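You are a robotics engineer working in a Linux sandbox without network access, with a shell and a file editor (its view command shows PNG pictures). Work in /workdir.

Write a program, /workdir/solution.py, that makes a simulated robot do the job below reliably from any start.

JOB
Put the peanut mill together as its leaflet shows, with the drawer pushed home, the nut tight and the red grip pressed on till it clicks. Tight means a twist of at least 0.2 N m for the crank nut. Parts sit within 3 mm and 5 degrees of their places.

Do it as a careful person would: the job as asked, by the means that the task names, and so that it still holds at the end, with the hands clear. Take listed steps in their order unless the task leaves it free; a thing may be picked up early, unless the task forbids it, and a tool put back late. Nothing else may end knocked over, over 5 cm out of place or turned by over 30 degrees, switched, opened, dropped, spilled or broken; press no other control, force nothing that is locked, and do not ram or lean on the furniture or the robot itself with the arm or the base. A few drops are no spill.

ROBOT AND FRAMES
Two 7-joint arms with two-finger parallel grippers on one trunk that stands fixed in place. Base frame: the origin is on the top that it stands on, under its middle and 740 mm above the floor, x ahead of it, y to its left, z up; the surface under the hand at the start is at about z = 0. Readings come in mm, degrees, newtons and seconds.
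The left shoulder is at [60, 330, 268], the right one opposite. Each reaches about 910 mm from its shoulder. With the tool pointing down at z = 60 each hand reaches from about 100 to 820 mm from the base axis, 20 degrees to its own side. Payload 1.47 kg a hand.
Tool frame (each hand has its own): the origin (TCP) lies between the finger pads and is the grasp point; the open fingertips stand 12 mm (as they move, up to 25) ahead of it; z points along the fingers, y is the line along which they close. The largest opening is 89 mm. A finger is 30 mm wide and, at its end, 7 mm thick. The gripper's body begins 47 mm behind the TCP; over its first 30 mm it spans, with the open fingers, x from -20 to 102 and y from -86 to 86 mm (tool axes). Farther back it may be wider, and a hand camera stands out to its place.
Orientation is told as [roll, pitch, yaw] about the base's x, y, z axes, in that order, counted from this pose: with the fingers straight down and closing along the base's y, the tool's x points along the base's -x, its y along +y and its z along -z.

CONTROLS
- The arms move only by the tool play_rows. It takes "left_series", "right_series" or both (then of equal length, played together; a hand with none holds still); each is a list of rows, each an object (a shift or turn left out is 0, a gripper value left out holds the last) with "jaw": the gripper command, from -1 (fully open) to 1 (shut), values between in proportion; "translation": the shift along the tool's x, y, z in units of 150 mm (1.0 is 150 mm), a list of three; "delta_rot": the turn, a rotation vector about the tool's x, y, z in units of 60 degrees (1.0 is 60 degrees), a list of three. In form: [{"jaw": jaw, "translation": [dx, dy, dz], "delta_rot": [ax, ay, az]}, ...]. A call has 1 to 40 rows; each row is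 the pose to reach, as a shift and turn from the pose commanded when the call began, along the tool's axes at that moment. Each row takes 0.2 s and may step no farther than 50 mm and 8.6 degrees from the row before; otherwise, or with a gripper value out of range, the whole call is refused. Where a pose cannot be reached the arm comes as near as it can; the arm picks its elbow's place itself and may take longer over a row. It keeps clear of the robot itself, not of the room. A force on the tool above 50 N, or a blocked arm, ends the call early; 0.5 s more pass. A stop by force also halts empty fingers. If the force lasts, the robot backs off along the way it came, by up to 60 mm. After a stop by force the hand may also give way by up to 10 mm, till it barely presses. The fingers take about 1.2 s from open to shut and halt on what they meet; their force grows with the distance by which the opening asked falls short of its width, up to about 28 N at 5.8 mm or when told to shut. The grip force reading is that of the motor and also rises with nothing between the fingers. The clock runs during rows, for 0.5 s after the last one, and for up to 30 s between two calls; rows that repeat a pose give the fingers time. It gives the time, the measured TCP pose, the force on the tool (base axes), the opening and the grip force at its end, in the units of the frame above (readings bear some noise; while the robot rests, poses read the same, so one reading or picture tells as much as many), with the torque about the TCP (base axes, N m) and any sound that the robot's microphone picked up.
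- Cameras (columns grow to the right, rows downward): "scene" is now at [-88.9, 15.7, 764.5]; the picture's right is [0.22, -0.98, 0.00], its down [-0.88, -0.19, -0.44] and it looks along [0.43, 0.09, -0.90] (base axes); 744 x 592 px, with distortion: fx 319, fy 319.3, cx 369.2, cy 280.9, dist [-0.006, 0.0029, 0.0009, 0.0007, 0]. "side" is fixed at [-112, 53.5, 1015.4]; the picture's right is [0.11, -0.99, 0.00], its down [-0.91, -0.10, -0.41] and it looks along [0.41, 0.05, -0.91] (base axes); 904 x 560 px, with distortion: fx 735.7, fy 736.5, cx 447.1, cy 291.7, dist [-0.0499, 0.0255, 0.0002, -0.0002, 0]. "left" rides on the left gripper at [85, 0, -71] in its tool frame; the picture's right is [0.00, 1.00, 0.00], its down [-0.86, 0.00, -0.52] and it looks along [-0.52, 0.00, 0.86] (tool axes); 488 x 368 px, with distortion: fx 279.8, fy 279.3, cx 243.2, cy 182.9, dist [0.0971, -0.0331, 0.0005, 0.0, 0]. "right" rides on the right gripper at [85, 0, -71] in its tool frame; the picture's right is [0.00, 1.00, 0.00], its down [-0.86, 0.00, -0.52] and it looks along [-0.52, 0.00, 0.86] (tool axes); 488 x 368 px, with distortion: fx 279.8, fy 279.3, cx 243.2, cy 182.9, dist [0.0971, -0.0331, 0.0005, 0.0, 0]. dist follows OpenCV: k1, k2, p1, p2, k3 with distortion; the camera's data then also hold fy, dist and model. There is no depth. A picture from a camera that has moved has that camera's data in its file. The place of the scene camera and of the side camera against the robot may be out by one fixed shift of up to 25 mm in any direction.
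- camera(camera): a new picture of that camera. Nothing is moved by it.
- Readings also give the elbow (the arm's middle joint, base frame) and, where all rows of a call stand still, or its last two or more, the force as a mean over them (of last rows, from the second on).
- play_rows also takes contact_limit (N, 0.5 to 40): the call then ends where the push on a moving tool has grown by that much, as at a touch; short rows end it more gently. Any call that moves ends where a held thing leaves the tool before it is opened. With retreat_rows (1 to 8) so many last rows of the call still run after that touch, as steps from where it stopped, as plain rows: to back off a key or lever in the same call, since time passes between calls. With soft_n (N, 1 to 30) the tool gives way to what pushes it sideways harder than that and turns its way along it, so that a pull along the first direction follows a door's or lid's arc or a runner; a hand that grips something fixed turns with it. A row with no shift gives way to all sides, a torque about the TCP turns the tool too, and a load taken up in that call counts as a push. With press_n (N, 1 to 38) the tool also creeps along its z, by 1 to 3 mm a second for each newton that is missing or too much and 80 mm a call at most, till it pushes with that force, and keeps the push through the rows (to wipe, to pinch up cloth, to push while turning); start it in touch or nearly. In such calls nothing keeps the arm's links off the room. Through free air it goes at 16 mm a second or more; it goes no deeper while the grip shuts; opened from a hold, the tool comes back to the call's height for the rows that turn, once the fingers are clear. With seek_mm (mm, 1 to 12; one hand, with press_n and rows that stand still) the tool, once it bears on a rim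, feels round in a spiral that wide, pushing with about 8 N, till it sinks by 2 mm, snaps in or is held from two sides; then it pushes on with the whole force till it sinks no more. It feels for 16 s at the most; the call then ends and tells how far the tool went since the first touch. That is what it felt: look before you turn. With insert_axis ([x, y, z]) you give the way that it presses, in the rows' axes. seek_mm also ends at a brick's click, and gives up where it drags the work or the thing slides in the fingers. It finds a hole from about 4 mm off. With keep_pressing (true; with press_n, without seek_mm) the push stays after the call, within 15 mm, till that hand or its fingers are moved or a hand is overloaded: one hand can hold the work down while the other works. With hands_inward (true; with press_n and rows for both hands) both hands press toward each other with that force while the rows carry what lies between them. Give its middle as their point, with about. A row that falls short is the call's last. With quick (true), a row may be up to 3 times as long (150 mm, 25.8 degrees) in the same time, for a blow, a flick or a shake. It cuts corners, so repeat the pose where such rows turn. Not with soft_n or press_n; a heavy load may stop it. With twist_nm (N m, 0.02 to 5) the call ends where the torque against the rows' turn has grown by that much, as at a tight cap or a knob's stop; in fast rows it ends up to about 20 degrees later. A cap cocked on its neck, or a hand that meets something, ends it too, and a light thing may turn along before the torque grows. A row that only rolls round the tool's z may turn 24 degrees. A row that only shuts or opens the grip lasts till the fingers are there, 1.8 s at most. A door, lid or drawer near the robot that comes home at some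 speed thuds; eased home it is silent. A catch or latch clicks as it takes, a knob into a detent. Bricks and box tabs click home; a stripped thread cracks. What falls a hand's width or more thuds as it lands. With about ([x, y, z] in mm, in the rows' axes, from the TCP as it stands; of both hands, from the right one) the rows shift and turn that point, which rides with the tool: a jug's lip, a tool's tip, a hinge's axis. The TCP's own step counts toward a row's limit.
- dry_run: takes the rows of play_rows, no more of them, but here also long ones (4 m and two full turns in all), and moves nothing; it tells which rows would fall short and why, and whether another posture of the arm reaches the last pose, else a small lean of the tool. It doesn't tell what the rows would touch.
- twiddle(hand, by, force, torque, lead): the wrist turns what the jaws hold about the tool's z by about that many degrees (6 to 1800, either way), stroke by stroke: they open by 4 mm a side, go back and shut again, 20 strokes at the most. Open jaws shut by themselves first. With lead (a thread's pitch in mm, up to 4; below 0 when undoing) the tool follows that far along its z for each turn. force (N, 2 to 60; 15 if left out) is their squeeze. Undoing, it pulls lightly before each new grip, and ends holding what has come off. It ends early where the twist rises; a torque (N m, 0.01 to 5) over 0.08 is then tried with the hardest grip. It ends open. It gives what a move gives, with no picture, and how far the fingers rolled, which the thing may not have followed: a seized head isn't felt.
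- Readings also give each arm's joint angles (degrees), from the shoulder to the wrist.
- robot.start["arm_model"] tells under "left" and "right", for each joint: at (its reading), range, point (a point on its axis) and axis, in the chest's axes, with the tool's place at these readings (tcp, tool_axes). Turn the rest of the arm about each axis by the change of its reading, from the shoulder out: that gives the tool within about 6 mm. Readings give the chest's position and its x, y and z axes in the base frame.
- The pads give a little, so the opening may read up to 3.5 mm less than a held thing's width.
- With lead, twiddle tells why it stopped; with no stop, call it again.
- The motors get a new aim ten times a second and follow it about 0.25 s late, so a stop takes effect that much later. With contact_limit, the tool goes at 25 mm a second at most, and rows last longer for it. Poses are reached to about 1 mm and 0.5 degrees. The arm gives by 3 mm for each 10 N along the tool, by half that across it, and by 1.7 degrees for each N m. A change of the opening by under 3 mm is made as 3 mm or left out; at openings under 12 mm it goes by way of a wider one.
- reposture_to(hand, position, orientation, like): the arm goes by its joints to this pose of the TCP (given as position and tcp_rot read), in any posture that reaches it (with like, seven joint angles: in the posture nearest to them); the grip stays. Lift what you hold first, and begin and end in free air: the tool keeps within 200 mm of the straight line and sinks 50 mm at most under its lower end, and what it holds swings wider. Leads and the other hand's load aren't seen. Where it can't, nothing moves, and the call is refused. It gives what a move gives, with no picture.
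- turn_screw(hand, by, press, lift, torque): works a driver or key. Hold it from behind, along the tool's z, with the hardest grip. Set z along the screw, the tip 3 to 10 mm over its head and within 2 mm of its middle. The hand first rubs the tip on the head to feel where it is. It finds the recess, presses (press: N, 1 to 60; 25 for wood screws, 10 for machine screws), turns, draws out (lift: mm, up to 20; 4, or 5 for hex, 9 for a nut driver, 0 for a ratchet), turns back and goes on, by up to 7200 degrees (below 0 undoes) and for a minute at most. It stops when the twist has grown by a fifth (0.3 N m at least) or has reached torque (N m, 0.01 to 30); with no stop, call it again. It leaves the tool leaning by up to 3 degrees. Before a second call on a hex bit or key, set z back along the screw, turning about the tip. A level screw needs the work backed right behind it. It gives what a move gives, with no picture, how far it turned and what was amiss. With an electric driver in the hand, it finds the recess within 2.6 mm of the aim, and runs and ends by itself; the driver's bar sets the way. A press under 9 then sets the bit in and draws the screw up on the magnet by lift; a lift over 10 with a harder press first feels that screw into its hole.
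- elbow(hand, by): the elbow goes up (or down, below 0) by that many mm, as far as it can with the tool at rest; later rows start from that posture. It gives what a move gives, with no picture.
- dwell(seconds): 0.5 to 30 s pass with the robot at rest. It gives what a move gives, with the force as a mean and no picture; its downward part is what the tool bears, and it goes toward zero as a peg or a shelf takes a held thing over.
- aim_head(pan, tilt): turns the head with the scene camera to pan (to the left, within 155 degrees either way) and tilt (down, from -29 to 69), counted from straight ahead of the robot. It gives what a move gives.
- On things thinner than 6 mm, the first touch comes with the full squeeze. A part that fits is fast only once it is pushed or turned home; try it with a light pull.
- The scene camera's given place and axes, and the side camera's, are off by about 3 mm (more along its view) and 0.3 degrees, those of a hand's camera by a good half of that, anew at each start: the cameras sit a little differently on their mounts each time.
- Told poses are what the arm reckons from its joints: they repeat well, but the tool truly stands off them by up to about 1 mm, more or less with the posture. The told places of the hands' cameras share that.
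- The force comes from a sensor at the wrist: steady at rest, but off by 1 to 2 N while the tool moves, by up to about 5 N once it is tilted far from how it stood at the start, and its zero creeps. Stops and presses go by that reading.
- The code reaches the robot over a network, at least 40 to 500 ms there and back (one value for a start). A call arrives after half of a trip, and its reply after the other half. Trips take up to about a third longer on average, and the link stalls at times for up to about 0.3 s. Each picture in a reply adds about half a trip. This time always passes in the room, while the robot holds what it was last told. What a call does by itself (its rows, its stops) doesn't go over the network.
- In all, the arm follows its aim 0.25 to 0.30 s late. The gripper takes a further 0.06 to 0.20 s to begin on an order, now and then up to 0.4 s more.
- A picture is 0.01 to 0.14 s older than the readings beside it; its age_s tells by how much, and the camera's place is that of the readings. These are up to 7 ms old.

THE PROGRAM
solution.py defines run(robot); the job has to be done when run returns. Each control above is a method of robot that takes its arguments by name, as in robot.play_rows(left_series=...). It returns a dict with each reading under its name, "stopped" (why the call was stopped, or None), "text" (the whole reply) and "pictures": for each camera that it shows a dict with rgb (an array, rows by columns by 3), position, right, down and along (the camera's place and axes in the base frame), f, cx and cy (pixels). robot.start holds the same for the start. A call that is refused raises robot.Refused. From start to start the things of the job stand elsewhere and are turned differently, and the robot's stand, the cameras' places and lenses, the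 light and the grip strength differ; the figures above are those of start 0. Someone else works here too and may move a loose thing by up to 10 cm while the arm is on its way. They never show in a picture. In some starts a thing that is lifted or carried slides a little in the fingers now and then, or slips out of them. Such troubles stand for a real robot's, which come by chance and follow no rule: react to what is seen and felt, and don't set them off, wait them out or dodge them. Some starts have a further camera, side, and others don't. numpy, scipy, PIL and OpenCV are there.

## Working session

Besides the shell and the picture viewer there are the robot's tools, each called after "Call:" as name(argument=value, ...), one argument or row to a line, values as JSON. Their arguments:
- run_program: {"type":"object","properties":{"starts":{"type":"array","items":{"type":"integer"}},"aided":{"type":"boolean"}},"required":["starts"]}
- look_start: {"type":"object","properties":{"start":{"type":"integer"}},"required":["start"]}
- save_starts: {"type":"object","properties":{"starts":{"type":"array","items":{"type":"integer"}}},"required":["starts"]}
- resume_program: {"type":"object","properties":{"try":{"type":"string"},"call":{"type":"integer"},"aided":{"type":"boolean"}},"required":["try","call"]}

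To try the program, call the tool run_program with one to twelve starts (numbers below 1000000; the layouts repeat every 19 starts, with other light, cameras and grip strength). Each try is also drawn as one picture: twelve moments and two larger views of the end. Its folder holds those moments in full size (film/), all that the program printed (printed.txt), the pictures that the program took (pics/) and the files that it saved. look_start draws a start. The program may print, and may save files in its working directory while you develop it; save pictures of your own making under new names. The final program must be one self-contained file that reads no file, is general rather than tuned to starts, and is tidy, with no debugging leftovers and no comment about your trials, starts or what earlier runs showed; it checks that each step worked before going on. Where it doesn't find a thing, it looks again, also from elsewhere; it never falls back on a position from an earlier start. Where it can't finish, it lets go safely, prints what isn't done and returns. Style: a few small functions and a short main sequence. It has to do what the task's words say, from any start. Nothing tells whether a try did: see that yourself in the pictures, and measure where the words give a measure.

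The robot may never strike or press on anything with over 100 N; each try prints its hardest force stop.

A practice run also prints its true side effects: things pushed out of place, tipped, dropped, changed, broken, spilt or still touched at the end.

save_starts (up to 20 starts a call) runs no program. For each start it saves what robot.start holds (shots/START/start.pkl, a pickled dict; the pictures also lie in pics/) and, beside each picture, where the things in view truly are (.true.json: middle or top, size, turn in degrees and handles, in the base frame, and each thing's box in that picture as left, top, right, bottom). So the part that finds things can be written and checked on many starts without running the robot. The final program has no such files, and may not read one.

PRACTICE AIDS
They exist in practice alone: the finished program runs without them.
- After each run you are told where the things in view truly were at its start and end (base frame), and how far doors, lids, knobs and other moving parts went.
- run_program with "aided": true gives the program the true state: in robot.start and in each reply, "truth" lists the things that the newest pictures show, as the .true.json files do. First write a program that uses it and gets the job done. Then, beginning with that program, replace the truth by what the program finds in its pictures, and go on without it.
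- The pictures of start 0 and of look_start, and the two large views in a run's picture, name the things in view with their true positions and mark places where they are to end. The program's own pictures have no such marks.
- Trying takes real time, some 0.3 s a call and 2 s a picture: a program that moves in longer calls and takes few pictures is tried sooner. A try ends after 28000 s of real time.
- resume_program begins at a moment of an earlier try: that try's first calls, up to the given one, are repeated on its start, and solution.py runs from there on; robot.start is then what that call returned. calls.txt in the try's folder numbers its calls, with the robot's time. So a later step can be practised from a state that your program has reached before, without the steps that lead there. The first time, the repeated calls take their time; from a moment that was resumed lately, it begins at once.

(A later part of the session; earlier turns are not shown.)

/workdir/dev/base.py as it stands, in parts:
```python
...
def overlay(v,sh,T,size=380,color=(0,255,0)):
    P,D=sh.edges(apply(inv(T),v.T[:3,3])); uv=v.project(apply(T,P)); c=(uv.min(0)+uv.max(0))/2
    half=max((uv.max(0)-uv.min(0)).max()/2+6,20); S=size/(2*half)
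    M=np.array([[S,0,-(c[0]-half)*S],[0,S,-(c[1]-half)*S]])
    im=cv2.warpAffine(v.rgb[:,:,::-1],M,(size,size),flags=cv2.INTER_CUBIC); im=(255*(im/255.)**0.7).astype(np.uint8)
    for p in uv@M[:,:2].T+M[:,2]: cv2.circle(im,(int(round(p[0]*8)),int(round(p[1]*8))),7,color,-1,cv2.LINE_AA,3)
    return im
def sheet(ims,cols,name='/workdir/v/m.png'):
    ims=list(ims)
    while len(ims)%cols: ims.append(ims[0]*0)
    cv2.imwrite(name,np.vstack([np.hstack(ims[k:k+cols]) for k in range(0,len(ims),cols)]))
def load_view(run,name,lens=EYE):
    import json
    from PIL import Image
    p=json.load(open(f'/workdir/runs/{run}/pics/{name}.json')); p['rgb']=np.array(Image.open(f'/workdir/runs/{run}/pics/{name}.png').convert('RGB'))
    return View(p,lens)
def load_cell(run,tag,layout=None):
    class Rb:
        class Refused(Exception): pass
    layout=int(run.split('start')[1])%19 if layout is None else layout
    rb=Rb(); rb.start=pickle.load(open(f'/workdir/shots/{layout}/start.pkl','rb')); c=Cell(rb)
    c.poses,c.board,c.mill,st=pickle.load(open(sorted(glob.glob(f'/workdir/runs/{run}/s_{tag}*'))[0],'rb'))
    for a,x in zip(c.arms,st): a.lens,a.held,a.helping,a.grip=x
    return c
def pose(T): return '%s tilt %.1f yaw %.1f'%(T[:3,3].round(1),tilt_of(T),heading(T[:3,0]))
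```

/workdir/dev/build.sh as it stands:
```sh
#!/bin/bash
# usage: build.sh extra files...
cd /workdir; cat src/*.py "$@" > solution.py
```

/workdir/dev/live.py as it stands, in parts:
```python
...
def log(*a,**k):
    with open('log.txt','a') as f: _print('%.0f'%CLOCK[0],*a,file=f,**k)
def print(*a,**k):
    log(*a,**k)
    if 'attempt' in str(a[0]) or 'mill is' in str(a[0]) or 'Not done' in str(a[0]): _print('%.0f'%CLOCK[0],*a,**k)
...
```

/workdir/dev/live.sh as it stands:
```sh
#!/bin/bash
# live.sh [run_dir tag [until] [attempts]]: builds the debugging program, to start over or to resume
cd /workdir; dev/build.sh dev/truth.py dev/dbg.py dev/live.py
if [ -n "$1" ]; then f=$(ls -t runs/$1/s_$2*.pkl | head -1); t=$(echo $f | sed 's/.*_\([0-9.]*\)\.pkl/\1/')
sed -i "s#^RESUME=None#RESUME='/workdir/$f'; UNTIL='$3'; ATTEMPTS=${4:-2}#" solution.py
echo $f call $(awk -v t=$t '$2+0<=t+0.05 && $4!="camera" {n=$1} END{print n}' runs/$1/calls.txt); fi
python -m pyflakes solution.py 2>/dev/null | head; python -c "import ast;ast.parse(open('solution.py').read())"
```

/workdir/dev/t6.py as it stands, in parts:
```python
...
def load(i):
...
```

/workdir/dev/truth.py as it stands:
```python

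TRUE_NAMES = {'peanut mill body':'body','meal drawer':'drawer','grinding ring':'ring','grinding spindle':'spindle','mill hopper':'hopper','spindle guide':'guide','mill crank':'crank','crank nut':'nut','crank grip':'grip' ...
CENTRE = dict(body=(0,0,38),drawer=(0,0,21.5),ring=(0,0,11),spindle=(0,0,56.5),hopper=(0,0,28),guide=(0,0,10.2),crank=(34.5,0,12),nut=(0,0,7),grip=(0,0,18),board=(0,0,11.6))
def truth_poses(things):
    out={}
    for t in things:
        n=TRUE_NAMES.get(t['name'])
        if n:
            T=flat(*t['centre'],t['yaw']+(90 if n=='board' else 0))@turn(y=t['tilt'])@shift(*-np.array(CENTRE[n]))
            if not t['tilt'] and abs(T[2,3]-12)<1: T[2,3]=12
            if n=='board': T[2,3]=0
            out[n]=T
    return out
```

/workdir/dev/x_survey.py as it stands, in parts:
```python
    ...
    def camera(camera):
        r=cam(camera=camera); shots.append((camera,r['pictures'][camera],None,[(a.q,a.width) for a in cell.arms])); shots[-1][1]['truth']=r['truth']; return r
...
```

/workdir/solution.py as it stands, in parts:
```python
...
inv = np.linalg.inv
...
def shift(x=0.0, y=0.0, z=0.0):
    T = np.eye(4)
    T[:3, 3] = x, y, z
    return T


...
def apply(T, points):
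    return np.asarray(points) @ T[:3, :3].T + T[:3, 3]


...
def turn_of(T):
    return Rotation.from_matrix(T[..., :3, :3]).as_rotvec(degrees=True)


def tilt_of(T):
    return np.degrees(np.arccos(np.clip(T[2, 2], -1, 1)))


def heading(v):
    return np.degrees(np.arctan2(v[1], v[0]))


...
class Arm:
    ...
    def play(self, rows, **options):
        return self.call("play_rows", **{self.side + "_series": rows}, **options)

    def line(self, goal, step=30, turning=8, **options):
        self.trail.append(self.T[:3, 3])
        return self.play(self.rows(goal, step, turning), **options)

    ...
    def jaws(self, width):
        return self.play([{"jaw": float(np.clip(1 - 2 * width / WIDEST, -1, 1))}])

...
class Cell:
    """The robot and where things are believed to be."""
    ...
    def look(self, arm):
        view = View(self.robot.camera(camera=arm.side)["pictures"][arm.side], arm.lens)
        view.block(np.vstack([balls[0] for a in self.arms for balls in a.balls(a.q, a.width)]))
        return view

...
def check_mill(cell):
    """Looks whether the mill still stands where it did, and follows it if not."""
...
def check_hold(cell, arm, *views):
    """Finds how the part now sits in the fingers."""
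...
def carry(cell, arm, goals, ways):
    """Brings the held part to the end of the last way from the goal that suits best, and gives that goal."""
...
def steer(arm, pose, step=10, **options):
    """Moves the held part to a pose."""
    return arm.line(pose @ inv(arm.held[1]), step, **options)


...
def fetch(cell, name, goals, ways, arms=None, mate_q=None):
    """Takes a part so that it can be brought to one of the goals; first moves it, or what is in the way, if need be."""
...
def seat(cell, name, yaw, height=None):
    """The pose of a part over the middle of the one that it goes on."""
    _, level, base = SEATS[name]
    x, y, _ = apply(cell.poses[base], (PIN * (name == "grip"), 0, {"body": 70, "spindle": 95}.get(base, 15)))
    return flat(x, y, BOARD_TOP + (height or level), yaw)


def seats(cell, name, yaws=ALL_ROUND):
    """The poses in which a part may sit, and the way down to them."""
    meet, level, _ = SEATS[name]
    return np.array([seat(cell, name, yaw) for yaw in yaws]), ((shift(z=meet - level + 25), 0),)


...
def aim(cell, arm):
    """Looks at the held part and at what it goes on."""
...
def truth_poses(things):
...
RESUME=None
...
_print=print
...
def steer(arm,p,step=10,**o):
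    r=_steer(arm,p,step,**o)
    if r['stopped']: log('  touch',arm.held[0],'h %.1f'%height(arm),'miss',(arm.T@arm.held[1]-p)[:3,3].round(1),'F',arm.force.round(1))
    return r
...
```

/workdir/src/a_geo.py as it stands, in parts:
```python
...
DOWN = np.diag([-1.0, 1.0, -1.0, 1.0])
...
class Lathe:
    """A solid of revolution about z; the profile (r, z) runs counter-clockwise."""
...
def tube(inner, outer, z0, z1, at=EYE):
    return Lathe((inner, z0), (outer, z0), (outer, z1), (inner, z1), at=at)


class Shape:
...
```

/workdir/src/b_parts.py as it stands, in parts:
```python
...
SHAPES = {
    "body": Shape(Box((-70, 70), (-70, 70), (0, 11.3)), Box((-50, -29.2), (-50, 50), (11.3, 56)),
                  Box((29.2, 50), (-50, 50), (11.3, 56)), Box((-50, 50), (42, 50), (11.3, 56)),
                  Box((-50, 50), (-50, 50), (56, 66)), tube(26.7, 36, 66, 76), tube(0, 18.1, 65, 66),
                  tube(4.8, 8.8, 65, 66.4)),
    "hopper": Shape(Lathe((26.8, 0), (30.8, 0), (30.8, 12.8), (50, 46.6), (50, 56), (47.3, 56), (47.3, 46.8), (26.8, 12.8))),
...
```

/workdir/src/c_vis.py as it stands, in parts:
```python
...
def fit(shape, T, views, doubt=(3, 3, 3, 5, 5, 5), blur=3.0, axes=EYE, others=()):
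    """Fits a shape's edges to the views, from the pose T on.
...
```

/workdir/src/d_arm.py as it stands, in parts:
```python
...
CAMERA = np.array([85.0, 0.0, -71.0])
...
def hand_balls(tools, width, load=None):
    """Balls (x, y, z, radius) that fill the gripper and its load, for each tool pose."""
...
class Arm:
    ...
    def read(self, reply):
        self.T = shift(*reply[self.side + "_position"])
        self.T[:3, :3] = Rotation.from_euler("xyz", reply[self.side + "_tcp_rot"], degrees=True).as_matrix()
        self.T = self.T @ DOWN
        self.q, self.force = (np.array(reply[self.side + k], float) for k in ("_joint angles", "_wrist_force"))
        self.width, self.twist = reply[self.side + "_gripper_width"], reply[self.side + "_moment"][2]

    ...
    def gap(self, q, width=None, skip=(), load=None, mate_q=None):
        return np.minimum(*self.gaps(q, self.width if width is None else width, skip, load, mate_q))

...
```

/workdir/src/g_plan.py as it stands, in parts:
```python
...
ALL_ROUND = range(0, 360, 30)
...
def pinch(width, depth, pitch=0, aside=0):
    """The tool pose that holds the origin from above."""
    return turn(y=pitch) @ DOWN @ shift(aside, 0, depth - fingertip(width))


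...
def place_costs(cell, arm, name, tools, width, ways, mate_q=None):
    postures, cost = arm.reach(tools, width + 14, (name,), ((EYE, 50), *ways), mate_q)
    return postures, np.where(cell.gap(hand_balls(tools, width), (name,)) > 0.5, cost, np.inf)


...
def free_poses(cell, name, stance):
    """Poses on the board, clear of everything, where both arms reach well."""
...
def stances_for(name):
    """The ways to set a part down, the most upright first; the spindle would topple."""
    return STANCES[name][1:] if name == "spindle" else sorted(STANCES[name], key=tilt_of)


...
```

View /workdir/v/m.png

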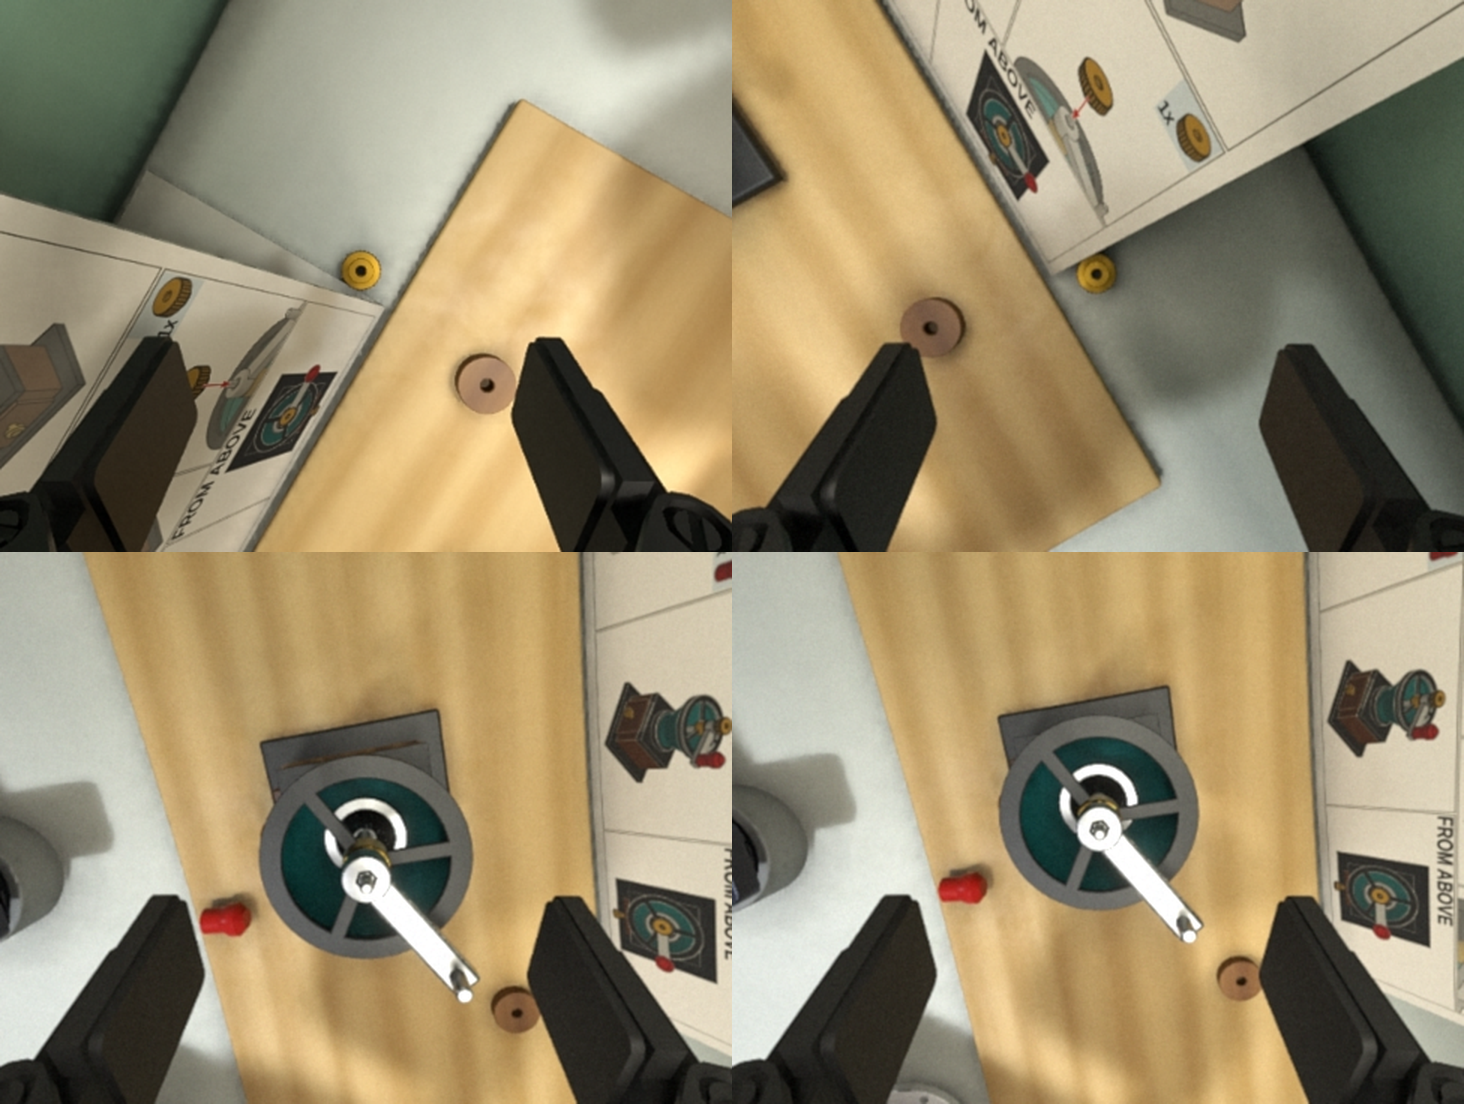

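```bash
cd /workdir; cat > dev/x_ring.py <<'E'

def true_ring(cell):
    TP=truth_poses(cell.robot.camera(camera='scene')['truth'])
    if 'ring' not in TP: return 'hidden'
    T=TP['ring']; return 'z %.1f tilt %.0f'%(apply(T,(0,0,11))[2]-23,tilt_of(T))
def run(robot):
    cell=Cell(robot); cell.poses,cell.board,cell.mill,st=pickle.load(open(RESUME,'rb')); cell.mill.append('drawer')
    for a,x in zip(cell.arms,st): a.lens,a.held,a.helping,a.grip=x
    check_mill(cell)
    name='ring'
    arm=fetch(cell,name,*seats(cell,name)); goal=carry(cell,arm,*seats(cell,name)); yaw=heading(goal[:,0])
    aim(cell,arm); steer(arm,seat(cell,name,yaw,88),5); aim(cell,arm); steer(arm,seat(cell,name,yaw,83),5); aim(cell,arm)
    tool=seat(cell,name,yaw)@inv(arm.held[1]); _print('in hand',arm.held[1][:3,3],'tool',tool[:3,3],'body',cell.poses['body'][:3,3])
    def touch(dx,dy,lim=2):
        t=tool@shift(dx,dy)
        arm.line(shift(z=13)@t,3); r=arm.line(shift(z=-4)@t,0.8,contact_limit=lim)
        return t,arm.T[2,3]-tool[2,3]+66
    for dx,dy in [(0,0),(-1,0),(1,0),(-2,0),(2,0),(0,1),(0,-1),(0,2),(0,-2),(-3,0),(3,0)]:
        t,h=touch(dx,dy); arm.line(shift(z=13)@t,3); old=arm.held[1]; check_hold(cell,arm,cell.look(arm))
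        _print('map',dx,dy,'h %.1f'%h,'pivot',turn_of(arm.held[1]@inv(old)).round(1))
    arm.held=name,inv(tool)@seat(cell,name,yaw)
    for method in 'release','soft':
      for dx,dy in [(-1,0),(1,0),(-2.5,0),(2.5,0),(0,2.5),(-3.5,0),(3.5,0)]:
        t,h=touch(dx,dy)
        h2=None
        if method=='soft':
            r=arm.play([{}]*12,press_n=4,soft_n=1); h2=(arm.T[2,3]-tool[2,3]+66).round(1),(inv(tool)@arm.T)[:2,3].round(1),turn_of(inv(tool)@arm.T).round(1)
        arm.jaws(66); arm.play([{}]*3)
        s=true_ring(cell)
        _print(method,dx,dy,'h %.1f'%h,h2,s)
        arm.line(tool,2); arm.jaws(0); 
        if s!='z 66.0 tilt 0': arm.jaws(66); _print('   again',true_ring(cell)); arm.jaws(0)
        arm.line(shift(z=13)@tool,2)
E
dev/live.sh 039_start72 drawer; cat dev/x_ring.py >> solution.py
```

```text
runs/039_start72/s_drawer_234.7.pkl call 90
```

Call:
resume_program(
  try="039_start72",
  call=90,
  aided=true,
)

```text
start 72: the program ran to its end; ended at 543 s after 191 calls; force stops 0; side effects: mill ring is still touched; picture: runs/040_start72/film.png
truly, at the start (base frame, mm): peanut mill body middle [437.0, -92.0, 50.0], turned 8.0 degrees; meal drawer middle [207.0, 115.0, 34.0], turned -122.0 degrees; grinding ring middle [307.0, -285.0, 23.0], turned 104.0 degrees; grinding spindle middle [415.0, -310.0, 69.0], turned 102.0 degrees; mill hopper middle [347.0, 257.0, 40.0], turned 21.0 degrees; spindle guide middle [496.0, 278.0, 22.0], turned -111.0 degrees; mill crank middle [442.0, -387.0, 24.0], turned 3.0 degrees; crank nut middle [313.0, -69.0, 19.0], turned -81.0 degrees; crank grip middle [175.0, -195.0, 18.0], turned -150.0 degrees; peanut mill board middle [370.0, -50.0, 12.0], turned -90.0 degrees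; new year tray board middle [560.0, -203.0, 626.0], turned -90.0 degrees; new year tray middle [580.0, -185.0, 643.0], turned -90.0 degrees; peanut mill leaflet middle [642.0, -50.0, 133.0], turned -90.0 degrees
truly, at the end (base frame, mm): peanut mill body middle [437.0, -92.0, 50.0], turned 8.0 degrees; meal drawer middle [440.0, -112.0, 46.0], turned 8.0 degrees; grinding ring middle [437.0, -91.0, 102.0], turned 109.0 degrees; grinding spindle middle [415.0, -310.0, 69.0], turned 102.0 degrees; mill hopper middle [347.0, 257.0, 40.0], turned 21.0 degrees; spindle guide middle [496.0, 278.0, 22.0], turned -111.0 degrees; mill crank middle [442.0, -387.0, 24.0], turned 3.0 degrees; crank nut middle [313.0, -69.0, 19.0], turned -81.0 degrees; crank grip middle [175.0, -195.0, 18.0], turned -150.0 degrees; peanut mill board middle [370.0, -50.0, 12.0], turned -90.0 degrees; peanut mill leaflet middle [642.0, -50.0, 133.0], turned -90.0 degrees
in hand [-1.42  0.09 37.88] tool [437.18 -92.53 115.88] body [436.95 -91.25  12.  ]
map 0 0 h 71.9 pivot [0.2 1.6 0. ]
map -1 0 h 71.4 pivot [ 0.2 -0.5  0.1]
map 1 0 h 72.9 pivot [ 0.1  0.9 -0. ]
map -2 0 h 64.3 pivot [-0.1 -1.4  0.1]
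map 2 0 h 73.8 pivot [-0.1  1.6  0. ]
map 0 1 h 72.2 pivot [ 0.2 -0.4  0.1]
map 0 -1 h 72.8 pivot [0.  0.7 0. ]
map 0 2 h 73.1 pivot [0.  0.1 0.1]
map 0 -2 h 72.4 pivot [ 0.1  1.8 -0. ]
map -3 0 h 69.7 pivot [ 0.3  1.1 -0.1]
map 3 0 h 73.2 pivot [-0.2  1.7  0.1]
release -1 0 h 70.9 None z 71.0 tilt 13
   again z 71.0 tilt 13
release 1 0 h 66.6 None z 72.0 tilt 14
   again z 72.0 tilt 14
release -2.5 0 h 66.7 None z 66.0 tilt 0
release 2.5 0 h 75.5 None z 66.0 tilt 0
release 0 2.5 h 75.3 None z 66.0 tilt 0
release -3.5 0 h 74.9 None z 66.0 tilt 0
release 3.5 0 h 75.7 None z 66.0 tilt 0
soft -1 0 h 71.8 (np.float64(66.3), array([-0.2, -0.5]), array([-0. ,  0.1, -0.3])) z 66.0 tilt 0
soft 1 0 h 74.4 (np.float64(66.6), array([-0.1,  0. ]), array([ 0.1, -0.4, -0.3])) z 66.0 tilt 0
soft -2.5 0 h 73.3 (np.float64(72.0), array([-1.5, -0.2]), array([-0.3, -0.1, -0.3])) z 66.0 tilt 0
soft 2.5 0 h 74.7 (np.float64(71.0), array([-0. ,  0.3]), array([ 0.2,  0.1, -0.3])) z 66.0 tilt 0
soft 0 2.5 h 75.5 (np.float64(70.0), array([ 0.3, -0.4]), array([ 0.2,  0.1, -0.3])) z 66.0 tilt 0
soft -3.5 0 h 75.9 (np.float64(74.3), array([-1.5, -0.2]), array([ 0.3,  0.1, -0.3])) z 66.0 tilt 0
soft 3.5 0 h 75.5 (np.float64(73.7), array([ 2., -0.]), array([ 0.3, -0. , -0.3])) z 66.0 tilt 0
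```

```bash
cd /workdir; python3 - <<'E'
import glob,re,collections,numpy as np
S=collections.defaultdict(list); H=collections.defaultdict(list); N=collections.defaultdict(list)
for f in sorted(glob.glob('runs/039_*/log.txt')):
    cur=None; last=None; acc=None; n=0
    for l in open(f):
        w=l.split()
        if len(w)<2: continue
        if w[1]=='clasp': cur=w[2]; acc=np.zeros(3); n=0; k=0
        if w[1]=='sunk': last=float(w[3]); n+=1
        if w[1]=='hold' and 'slid' not in l:
            v=[float(x) for x in re.findall(r'-?\d+\.\d*',l.split('[')[1])]
            if k==0: H[cur].append(v)
            k+=1
        if w[1]=='DONE' and w[3]=='True' and last: S[w[2]].append(last); N[w[2]].append(n); last=None
for k in S: print(k,np.round(S[k],1),N[k])
for k in H: print(k,np.mean(H[k],0).round(2),np.std(H[k],0).round(2),len(H[k]))
E
```

```text
ring [64.  66.6 67.8 68.7 64.3 65.4 66.3 64.5 65.2 66.9 67. ] [1, 4, 12, 1, 1, 1, 2, 1, 4, 4, 11]
spindle [57.4 57.7 56.1 56.3 56.6 57.2 57.1 57.  57.5 60.2 57.7] [1, 1, 1, 1, 1, 1, 1, 1, 1, 2, 1]
hopper [74.8 75.6 74.4 74.8 75.2 75.3 75.2 73.5 74.7 75.  74.8] [1, 1, 1, 1, 1, 1, 1, 1, 1, 1, 1]
guide [124.6 125.5 124.9 127.5 124.8 125.3 125.1 124.8 124.8 127.4 124. ] [1, 1, 1, 1, 1, 1, 1, 1, 1, 1, 1]
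crank [149.7 146.1 146.  149.2 145.9 147.9 149.8 146.2 146.1 146.4 149.3] [1, 2, 2, 3, 2, 4, 3, 1, 2, 2, 3]
nut [165.2 164.8 165.2 165.4 165.1 164.7 165.3 165.6] [1, 1, 1, 1, 1, 1, 1, 1]
grip [155.8 156.2 156.3 156.2 156.9 155.6 156.4] [1, 1, 1, 1, 1, 1, 1]
drawer [-0.27  0.11  0.45] [0.53 0.27 0.52] 24
ring [-0.93 -0.19  1.15] [0.46 0.28 0.77] 22
hopper [-1.4  -0.51  1.57] [0.88 1.33 0.59] 11
guide [0.19 0.12 0.14] [0.24 0.19 0.5 ] 12
crank [0.28 0.08 0.35] [0.42 0.36 0.75] 12
nut [-0.27  0.02  0.56] [0.33 0.19 0.37] 10
grip [-0.05 -0.1  -0.16] [0.42 0.25 0.54] 8
spindle [-0.37 -0.07  0.28] [0.19 0.25 0.75] 6
```

```bash
cd /workdir; ls runs/040_start72/pics | grep png | head -12 | tr '\n' ' '; cat > dev/y2.py <<'E'
exec(open('/workdir/dev/base.py').read())
import os
c=load_cell('039_start72','drawer')
fs=sorted(f[:-4] for f in os.listdir('/workdir/runs/040_start72/pics') if f.endswith('left.png'))
ims=[]
for f in fs[2:8]:
    v=load_view('040_start72',f,c.arms[0].lens)
    cam=np.array([[0,1,0],[-.857,0,-.516],[-.516,0,.857]]).T
    Tc=np.eye(4); Tc[:3,:3]=cam; Tc[:3,3]=CAMERA
    tool=v.told@inv(Tc)
    T0=tool@inv(shift(z=17)@pinch(52,4.5)) 
    T,s,n=fit(SHAPES['ring'],T0,[v],(1.5,.4,.05,.1,.1,3),2.5,tool)
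    print(f,(inv(tool)@T)[:3,3],s)
    ims.append(overlay(v,SHAPES['ring'],T,620))
sheet(ims[1:5:2],2)
E
python dev/y2.py
```

```text
115_left.png 117_left.png 120_left.png 130_left.png 133_left.png 135_left.png 137_left.png 142_left.png 146_left.png 150_left.png 155_left.png 159_left.png 120_left [-0.77  0.09 34.77] 0.03335340863818927
130_left [ 2.06 -0.3  34.79] 0.2740671888324695
133_left [ 1.76 -0.47 34.8 ] 0.36913511071244187
135_left [ 1.91 -0.52 34.79] 0.3414744567885871
137_left [ 2.15 -0.29 34.78] 0.28447504015100494
142_left [ 1.76 -0.38 34.78] 0.29828489091943633
```

View /workdir/v/m.png

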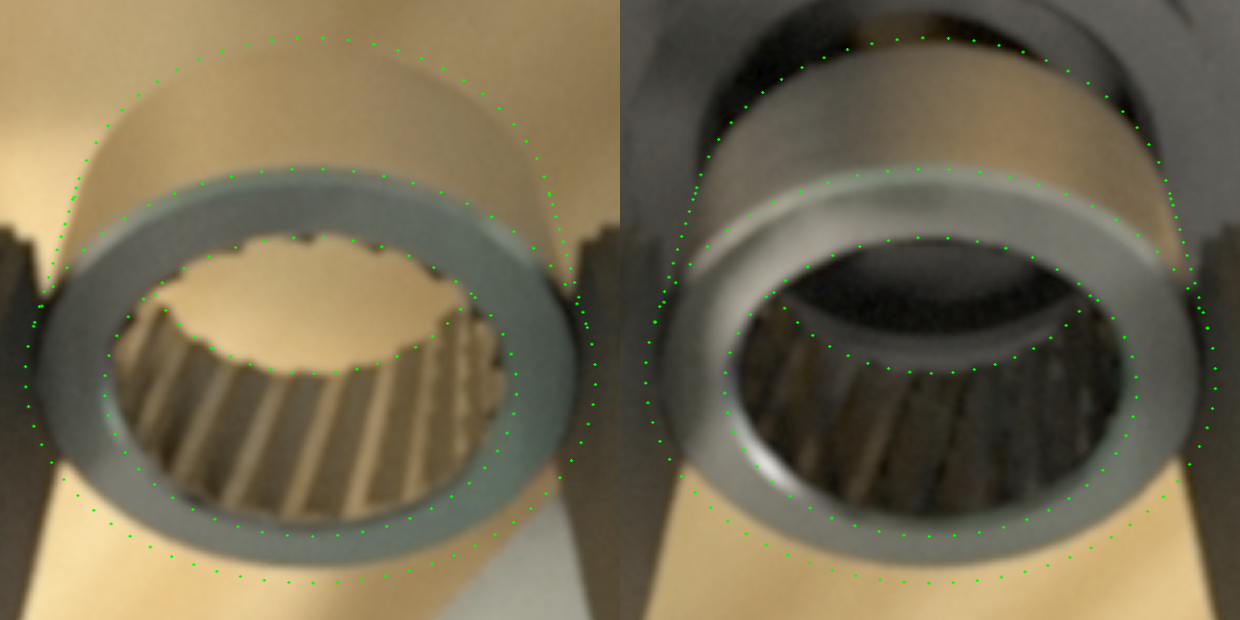

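```bash
cd /workdir; cat >> dev/base.py <<'E'
def pics_of(run):
    import os
    cams=[float(l.split()[1]) for l in open(f'/workdir/runs/{run}/calls.txt') if len(l.split())>3 and l.split()[3]=='camera']
    fs=sorted((f[:-4] for f in os.listdir(f'/workdir/runs/{run}/pics') if f.endswith('.png') and not f.startswith('000')),key=lambda f:int(f.split('_')[0]))
    return list(zip(cams[-len(fs):],fs))
def tool_of(v):
    Tc=np.eye(4); Tc[:3,:3]=np.array([[0,1,0],[-.857,0,-.516],[-.516,0,.857]]).T; Tc[:3,3]=CAMERA
    return v.told@inv(Tc)
def first_holds(name,pattern='039_*'):
    out=[]
    for d in sorted(glob.glob('/workdir/runs/'+pattern)):
        run=d.split('/')[-1]; P=pics_of(run); c=load_cell(run,'body'); cur=None
        for l in open(d+'/log.txt'):
            w=l.split()
            if len(w)>4 and w[1]=='clasp': cur=w if w[2]==name else None
            if len(w)>3 and w[1]=='hold' and cur:
                t=float(w[0]); f=min((p for p in P if cur[3] in p[1]),key=lambda p:abs(p[0]-t))[1]
                out.append((run,cur[5],load_view(run,f,c.arms[cur[3]=='right'].lens),f)); cur=None
    return out
E
head -5 runs/039_start72/calls.txt; cat > dev/y3.py <<'E'
exec(open('/workdir/dev/base.py').read())
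H=[h for h in first_holds('ring') if h[1]=='0/0']
print(len(H))
def ev(sh,tag):
    R=[]
    for run,_,v,f in H:
        tool=tool_of(v); T0=tool@inv(shift(z=17)@pinch(52,4.5)); T=T0
        for k in range(3): T,s,n=fit(sh,T,[v],(1.5,.4,1,1.5,3,3),2.5,tool)
        R.append([*(inv(tool)@T-inv(tool)@T0)[:3,3],turn_of(inv(tool)@T@inv(T0)@tool)[1],s])
    print(tag,np.median(R,0).round(2),np.std(R,0).round(2))
ev(SHAPES['ring'],'now')
for ri,ro in (18.3,25.2),(18.5,25.4),(18.1,25.0):
    ev(Shape(tube(ri,ro,0,22)),(ri,ro))
for ri,c in (18.3,1),(18.3,1.5),(18.9,1.2):
    ev(Shape(Lathe((ri,0),(26-c,0),(26,c),(26,22-c),(26-c,22),(ri,22))),('ch',ri,c))
E
OMP_NUM_THREADS=1 python dev/y3.py
```

```text
1 1.9 s play_rows
2 3.7 s play_rows
3 6.1 s reposture_to
4 8.0 s reposture_to
5 9.3 s reposture_to
18
now [-0.76 -0.56  2.85 -0.71  0.49] [1.26 0.53 1.48 2.15 0.1 ]
(18.3, 25.2) [ 1.08 -0.5   0.73 -1.38  0.47] [0.63 0.77 2.01 2.46 0.09]
(18.5, 25.4) [ 0.77 -0.5   1.25 -1.    0.48] [0.65 0.77 1.92 2.44 0.1 ]
(18.1, 25.0) [ 1.49 -0.48  0.14 -1.68  0.46] [0.67 0.68 2.03 4.05 0.08]
('ch', 18.3, 1) [ 0.51 -0.47  0.9  -0.21  0.55] [0.52 0.28 2.24 1.71 0.09]
('ch', 18.3, 1.5) [ 1.13 -0.46 -0.08 -0.59  0.54] [0.6  0.28 2.29 1.97 0.08]
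('ch', 18.9, 1.2) [ 1.01 -0.45  0.31  0.07  0.58] [0.52 0.3  2.25 1.79 0.1 ]
```

```bash
cd /workdir; grep -n -B7 -A3 "can't be brought" runs/039_start70/log.txt runs/039_start73/log.txt runs/036_start42/log.txt | cut -d/ -f2- | cut -c1-190; echo; tail -42 runs/039_start75/log.txt | cut -c1-170
```

```text
039_start70/log.txt-141-577 search stand 0.42
039_start70/log.txt-142-577 search grip 0.27
039_start70/log.txt-143-577 search nut 0.50
039_start70/log.txt-144-577 clasp ring left tilt 0/0 [ 226.22 -193.67   12.  ] tilt 0.0 yaw 0.1
039_start70/log.txt-145-615   confirm ring 0.44 [ 0.3  0.9 -1. ]
039_start70/log.txt-146-624  width 50.8 52
039_start70/log.txt-147-627   hold ring 0.4 627 [-1.  -0.5  1.5] [ 0.  1. -0.]
039_start70/log.txt:148:627 ring, attempt 2: the ring can't be brought to its place
039_start70/log.txt-149-628 set_down ring
039_start70/log.txt-150-630   hold ring 0.42 630 [-1.  -0.   1.2] [ 0. -2. -0.]
039_start70/log.txt-151-638   touch ring h -2.4 miss [0.2 0.5 5.6] F [-0.9 -0.8 -1.5]
--
039_start73/log.txt-46-281  TRUE body (301 70 12.0 t0 y-90) drawer(0 -20 12.5 t0 y0)
039_start73/log.txt-47-285   confirm body 0.63 [ 0.1  0.9 -0. ]
039_start73/log.txt-48-294   confirm ring 0.55 [ 1.4 -0.2 -0.3]
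039_start73/log.txt-49-300 clasp ring left tilt 30/15 [ 141.81 -176.77    7.52] tilt 26.5 yaw -4.1
039_start73/log.txt-50-308   confirm ring 0.52 [-0.3 -1.2  0.3]
039_start73/log.txt-51-319  width 51.3 52
039_start73/log.txt-52-323   hold ring 0.42 323 [-0.3 -0.4 -1. ] [ 1.  1. -1.]
039_start73/log.txt:53:323 ring, attempt 1: the ring can't be brought to its place
039_start73/log.txt-54-325 set_down ring
039_start73/log.txt-55-333   hold ring 0.51 333 [ 0.5 -0.  -0.6] [ 1. -0. -1.]
039_start73/log.txt-56-341   touch ring h -1.0 miss [ 0.2 -0.3  7. ] F [ 0.6  0.2 -2. ]
--
036_start42/log.txt-54-259  TRUE body (345 -35 12.0 t0 y123) drawer(-1 -20 12.5 t0 y0)
036_start42/log.txt-55-262   confirm body 0.63 [ 0.6 -0.4 -0.2]
036_start42/log.txt-56-264   confirm ring 0.51 [-0.9 -0.2 -0.4]
036_start42/log.txt-57-268 clasp ring right tilt 30/30 [ 175.67 -289.31   11.25] tilt 0.3 yaw 0.1
036_start42/log.txt-58-272   confirm ring 0.41 [-2.1 -1.  -0.3]
036_start42/log.txt-59-281  width 50.8 52
036_start42/log.txt-60-284   hold ring 0.46 284 [-0.8  0.6 -0.5] [-0. -0.  0.]
036_start42/log.txt:61:284 ring, attempt 1: the ring can't be brought to its place
036_start42/log.txt-62-286 set_down ring
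036_start42/log.txt-63-290   hold ring 0.55 290 [-0.  -0.4 -0. ] [-0.  1.  0.]
036_start42/log.txt-64-296   touch ring h 0.3 miss [0.6 0.6 8.6] F [-0.9 -0.1  0.6]

627   confirm body 0.52 [-0.1  0.4  1. ]
630   touch ring h 78.6 miss [-0.3  0.7 18.6] F [ 0.1 -0.2  1.8]
632   sunk h 78.5 [ 0.1 -0.2  1.8]
634   hold ring 0.52 634 [-0.5  0.3  0.1] [ 0. -0. -0.]
634   confirm body 0.53 [0.1 0.1 1.2]
638   touch ring h 78.3 miss [-0.4 -0.5 18.3] F [-0.5 -0.5  1.7]
639   sunk h 78.0 [-0.3 -0.9  1.5]
641   hold ring 0.62 641 [ 2.1  0.  -0.6] [ 0.  4. -0.]
641   confirm body 0.52 [-0.3  0.1  1. ]
645   touch ring h 76.7 miss [ 0.1 -0.1 16.7] F [-0.1 -0.4  0. ]
647   sunk h 76.3 [-0.4 -0.5  1.4]
648   hold ring 0.62 648 [ 0.1  0.1 -0. ] [-0.  2.  1.]
648   confirm body 0.55 [-0.1  0.1  1.3]
652   touch ring h 77.2 miss [-0.3 -0.1 17.2] F [ 0.1 -0.3  1.2]
654   sunk h 77.1 [-0.1 -0.3  1.7]
656   hold ring 0.59 656 [ 0.1 -0.   0.4] [-0.  0.  0.]
656   confirm body 0.53 [-0.   0.1  1.4]
659   touch ring h 77.8 miss [ 0.3 -0.  17.8] F [-0.4 -0.3  1.5]
661   sunk h 77.3 [-0.2 -0.1  1.8]
663   hold ring 0.57 663 [ 2.1  0.  -1.4] [-0.  4.  1.]
663   confirm body 0.52 [0.  0.4 1.3]
666   touch ring h 77.8 miss [ 0.6 -0.4 17.8] F [-0.2 -0.2  1.6]
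668   sunk h 77.4 [-0.3 -0.2 -0.4]
670   hold ring 0.59 670 [-1.7  0.2 -0.2] [-0. -1.  0.]
670   confirm body 0.55 [-0.2  0.1  1.4]
674   touch ring h 78.7 miss [ 0.1  0.5 18.7] F [-0.4 -0.3  1.2]
675   sunk h 78.7 [-0.2 -0.3  1.4]
676 ring, attempt 3: the ring does not go into its place
682 set_down ring
682 set_down ring
682 ring, attempt 4: the ring can't be set down
683 set_down ring
683 set_down ring
683 ring, attempt 5: the ring can't be set down
684 set_down ring
684 set_down ring
684 ring, attempt 6: the ring can't be set down
684 DONE ring False real 1546
684  TRUE body (407 -41 12.0 t0 y-172) drawer(0 -20 12.5 t0 y0) ring(15 6 109.0 t2 y-155)
685 set_down ring
685 set_down ring
692 Not done: ring, spindle, hopper, guide, crank, nut, grip
```

```bash
cd /workdir; cat dev/mock.py
```

```text
"""kinematic mock: checks the planning on the layouts"""
import base,json,os,traceback
from base import *
class Rb:
    class Refused(Exception): pass
def layout(i):
    st=pickle.load(open(f'/workdir/shots/{i}/start.pkl','rb')); TP={}
    for f in glob.glob(f'/workdir/shots/{i}/pics/*.true.json'): TP.update(truth_poses(json.load(open(f))['things']))
    for j in (i,i+19):
        if os.path.exists(f'/workdir/v/det{j}.pkl'):
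            b,res=pickle.load(open(f'/workdir/v/det{j}.pkl','rb')); TP.setdefault('board',b)
            for n,r in res.items():
                if n=='stand' and r[1]>.28 or n!='stand' and (n not in TP or tilt_of(TP[n])>3): TP[n]=r[0]
    return st,TP
LOG=[]
def call(self,control,**k):
    self.cell.heard+='snap'; r={'stopped':None,'text':'click',self.side+'_moment':[0,0,0]}
    if control=='reposture_to': self.q=np.array(k['like'])
    if control=='play_rows':
        rows=k[self.side+'_series'] if len([x for x in k if 'series' in x])==1 else [{}]; T0=self.T
        if 'jaw' in rows[-1]:
            self.width=(1-rows[-1]['jaw'])/2*WIDEST
            if self.width<1: self.width=getattr(self,'expect',27.5)
        else:
            for row in rows[3::4]+rows[-1:]:
                G=T0@shift(*np.array(row.get('translation',[0,0,0]))*150)@turn(*np.array(row.get('delta_rot',[0,0,0]))*60)
                q,ok=self.solve(G[None],self.q[None],30); self.q=q[0]
                if not ok[0] or abs(self.q[6])>175: LOG.append('SHORT(%s)'%self.q.round()); break
        self.twist=.35*(abs(rows[-1].get('delta_rot',[0,0,0])[2]*60-8)<.01)
        if k.get('twist_nm') and abs(rows[-1]['delta_rot'][2])>.7: r['stopped']='twist' if k.get('press_n') else None; r[self.side+'_moment']=[0,0,.3]
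    self.T=self.tool_at(self.q)[0]
    return r
Arm.call=call; Arm.dry_run=lambda s,g,*a:LOG.append('[room%.0f]'%r) or '' if a[0]<99 and (r:=s.gaps(s.solve(g[None],s.q[None])[0],s.width)[1][0])<10 else ''; Cell.look=lambda c,a:None
base.match=lambda cell,name,T,views,doubt,blur=3:(T,.6)
_low=base.sink
base.sink=lambda arm:arm.line(shift(z=SEATS[arm.held[0]][1]-height(arm))@arm.T)
base.check_hold=lambda *a:None
_take=base.clasp
def take(cell,name,arm,g,w,q):
    arm.expect=w; LOG.append('%s:%s%.0f/%.0f'%(name[:3],arm.side[0],tilt_of(cell.poses[name]@g@DOWN),tilt_of(g@DOWN))); _take(cell,name,arm,g,w,q); arm.expect=27.5
base.clasp=take
_sd=base.set_down
def sd(cell,arm,goals):
    n=arm.held[0]; _sd(cell,arm,goals); cell.poses[n]=shift(z=3)@cell.poses[n]; LOG.append('>(%.0f,%.0f)'%tuple(cell.poses[n][:2,3]))
base.set_down=sd
_lg=base.let_go
def lg(cell,arm):
    n=arm.held[0]; _lg(cell,arm)
    if n in SEATS and norm((cell.poses[n]-seat(cell,n,0))[:3,3])<12: cell.poses[n][2,3]=12+SEATS[n][1]
base.let_go=lg
_p=base.push
base.push=lambda *a:_p(*a)+4
_rp=base.roomy_pose
def rp(c):
    T=_rp(c); m=inv(c.poses['body'])@T
    if not np.allclose(m,EYE): LOG.append('body+%.0fmm%.0f'%(norm(m[:3,3]),turn_of(m)[2]))
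    return T
base.roomy_pose=rp
_t=base.team
def team(cell,yaws):
    p=_t(cell,yaws); LOG.append('team%s'%('%.0f%s'%(p[0],p[1].side[0]) if p else None)); return p
base.team=team
if __name__=='__main__':
  for i in map(int,sys.argv[1:]):
    st,TP=layout(i); rb=Rb(); rb.start=st; c=Cell(rb); c.board=TP.pop('board'); c.poses=TP; c.mill=['body']; LOG.clear(); t=time.time()
    for a in c.arms: a.line(shift(-20,0,235-a.T[2,3])@a.T)
    try:
        for n,f in list(STEPS.items())[1:]: check_mill(c); f(c,n); c.mill.append(n)
        point_crank(c,None)
        for a in c.arms: a.park()
    except Trouble as e: LOG.append('FAIL %s in %s'%(e,[f.name for f in traceback.extract_tb(e.__traceback__)][1:]))
    print(i,*LOG,round(time.time()-t),flush=True)
```

```bash
cd /workdir; ls runs/039_start70/*.pkl runs/039_start73/*trouble* runs/039_start75/*trouble* | tr '\n' ' '; cat > dev/y4.py <<'E'
exec(open('/workdir/dev/base.py').read())
for run,tag in ('039_start70','trouble_62'),('039_start73','trouble_32'),('036_start42','trouble_28'):
    c=load_cell(run,tag); arm=[a for a in c.arms if a.held][0]; name,ih=arm.held
    print(run,pose(c.poses['body']),ih[:3,3],tilt_of(ih@DOWN))
    for dz,yaws in (0,ALL_ROUND),(0,range(0,360,10)),(2.5,ALL_ROUND):
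        goals,ways=seats(c,name,yaws); tools=shift(z=dz)@goals@inv(ih)
        print(' ',c.gap(hand_balls(tools,arm.grip+14),(name,)).round(1).max(),c.gap(hand_balls(tools,arm.grip),(name,)).round(1).max(),place_costs(c,arm,name,tools,arm.grip,ways)[1].round(0))
c=load_cell('039_start75','trouble_67'); arm=[a for a in c.arms if a.held][0]; name,ih=arm.held; print(ih[:3,3],turn_of(ih@DOWN))
for st in *stances_for(name),DOWN@ih:
    tools=free_poses(c,name,st)@inv(ih); print(c.gap(hand_balls(tools,arm.grip+14),(name,)).round(1).max(),place_costs(c,arm,name,tools,arm.grip,((shift(z=60),0),))[1].min())
E
OMP_NUM_THREADS=1 python dev/y4.py
```

```text
runs/039_start70/s_body_82.2.pkl runs/039_start70/s_crank_1224.3.pkl runs/039_start70/s_crank_1529.5.pkl runs/039_start70/s_drawer_492.3.pkl runs/039_start70/s_grip_1511.3.pkl runs/039_start70/s_guide_1086.7.pkl runs/039_start70/s_hopper_1035.4.pkl runs/039_start70/s_nut_1414.2.pkl runs/039_start70/s_ring_947.5.pkl runs/039_start70/s_spindle_986.5.pkl runs/039_start70/s_trouble_1106.3.pkl runs/039_start70/s_trouble_1520.6.pkl runs/039_start70/s_trouble_1529.5.pkl runs/039_start70/s_trouble_362.8.pkl runs/039_start70/s_trouble_523.0.pkl runs/039_start70/s_trouble_627.1.pkl runs/039_start70/s_trouble_802.0.pkl runs/039_start70/s_trouble_813.1.pkl runs/039_start73/s_trouble_1242.1.pkl runs/039_start73/s_trouble_323.0.pkl runs/039_start73/s_trouble_614.6.pkl runs/039_start75/s_trouble_234.8.pkl runs/039_start75/s_trouble_480.9.pkl runs/039_start75/s_trouble_676.1.pkl runs/039_start75/s_trouble_682.1.pkl runs/039_start75/s_trouble_683.0.pkl runs/039_start75/s_trouble_683.8.pkl 039_start70 [ 324.2 -334.6   12. ] tilt 0.0 yaw -37.0 [ 7.16 -0.54 36.67] 0.8846192063953406
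  6.5 3.8 [inf inf inf inf inf inf inf inf inf inf inf inf]
  6.5 3.8 [inf inf inf inf inf inf inf inf inf inf inf inf inf inf inf inf inf inf inf inf inf inf inf inf inf inf inf inf inf inf inf inf inf inf inf inf]
  9.0 6.2 [inf inf inf inf inf inf inf inf inf inf inf inf]
039_start73 [301.5  70.7  12. ] tilt 0.0 yaw -89.7 [12.02 -0.43 33.28] 15.98634034069107
  2.2 -0.4 [inf inf inf inf inf inf inf inf inf inf inf inf]
  2.2 -0.4 [inf inf inf inf inf inf inf inf inf inf inf inf inf inf inf inf inf inf inf inf inf inf inf inf inf inf inf inf inf inf inf inf inf inf inf inf]
  4.7 2.1 [3. 4. 4. 3. 3. 3. 3. 3. 3. 3. 3. 3.]
036_start42 [346.1 -35.9  11.6] tilt 0.7 yaw 123.3 [15.84  0.55 31.57] 29.81327559216476
  2.1 -0.4 [inf inf inf inf inf inf inf inf inf inf inf inf]
  2.1 -0.2 [inf inf inf inf inf inf inf inf inf inf inf inf inf inf inf inf inf inf inf inf inf inf inf inf inf inf inf inf inf inf inf inf inf inf inf inf]
  4.6 2.1 [3. 3. 3. 3. 3. 3. 3. 3. 3. 3. 3. 3.]
[ 7.38 -0.31 31.13] [ -55.59   29.38 -108.82]
-7.5 inf
-77.6 inf
32.2 1.423157318165227
```

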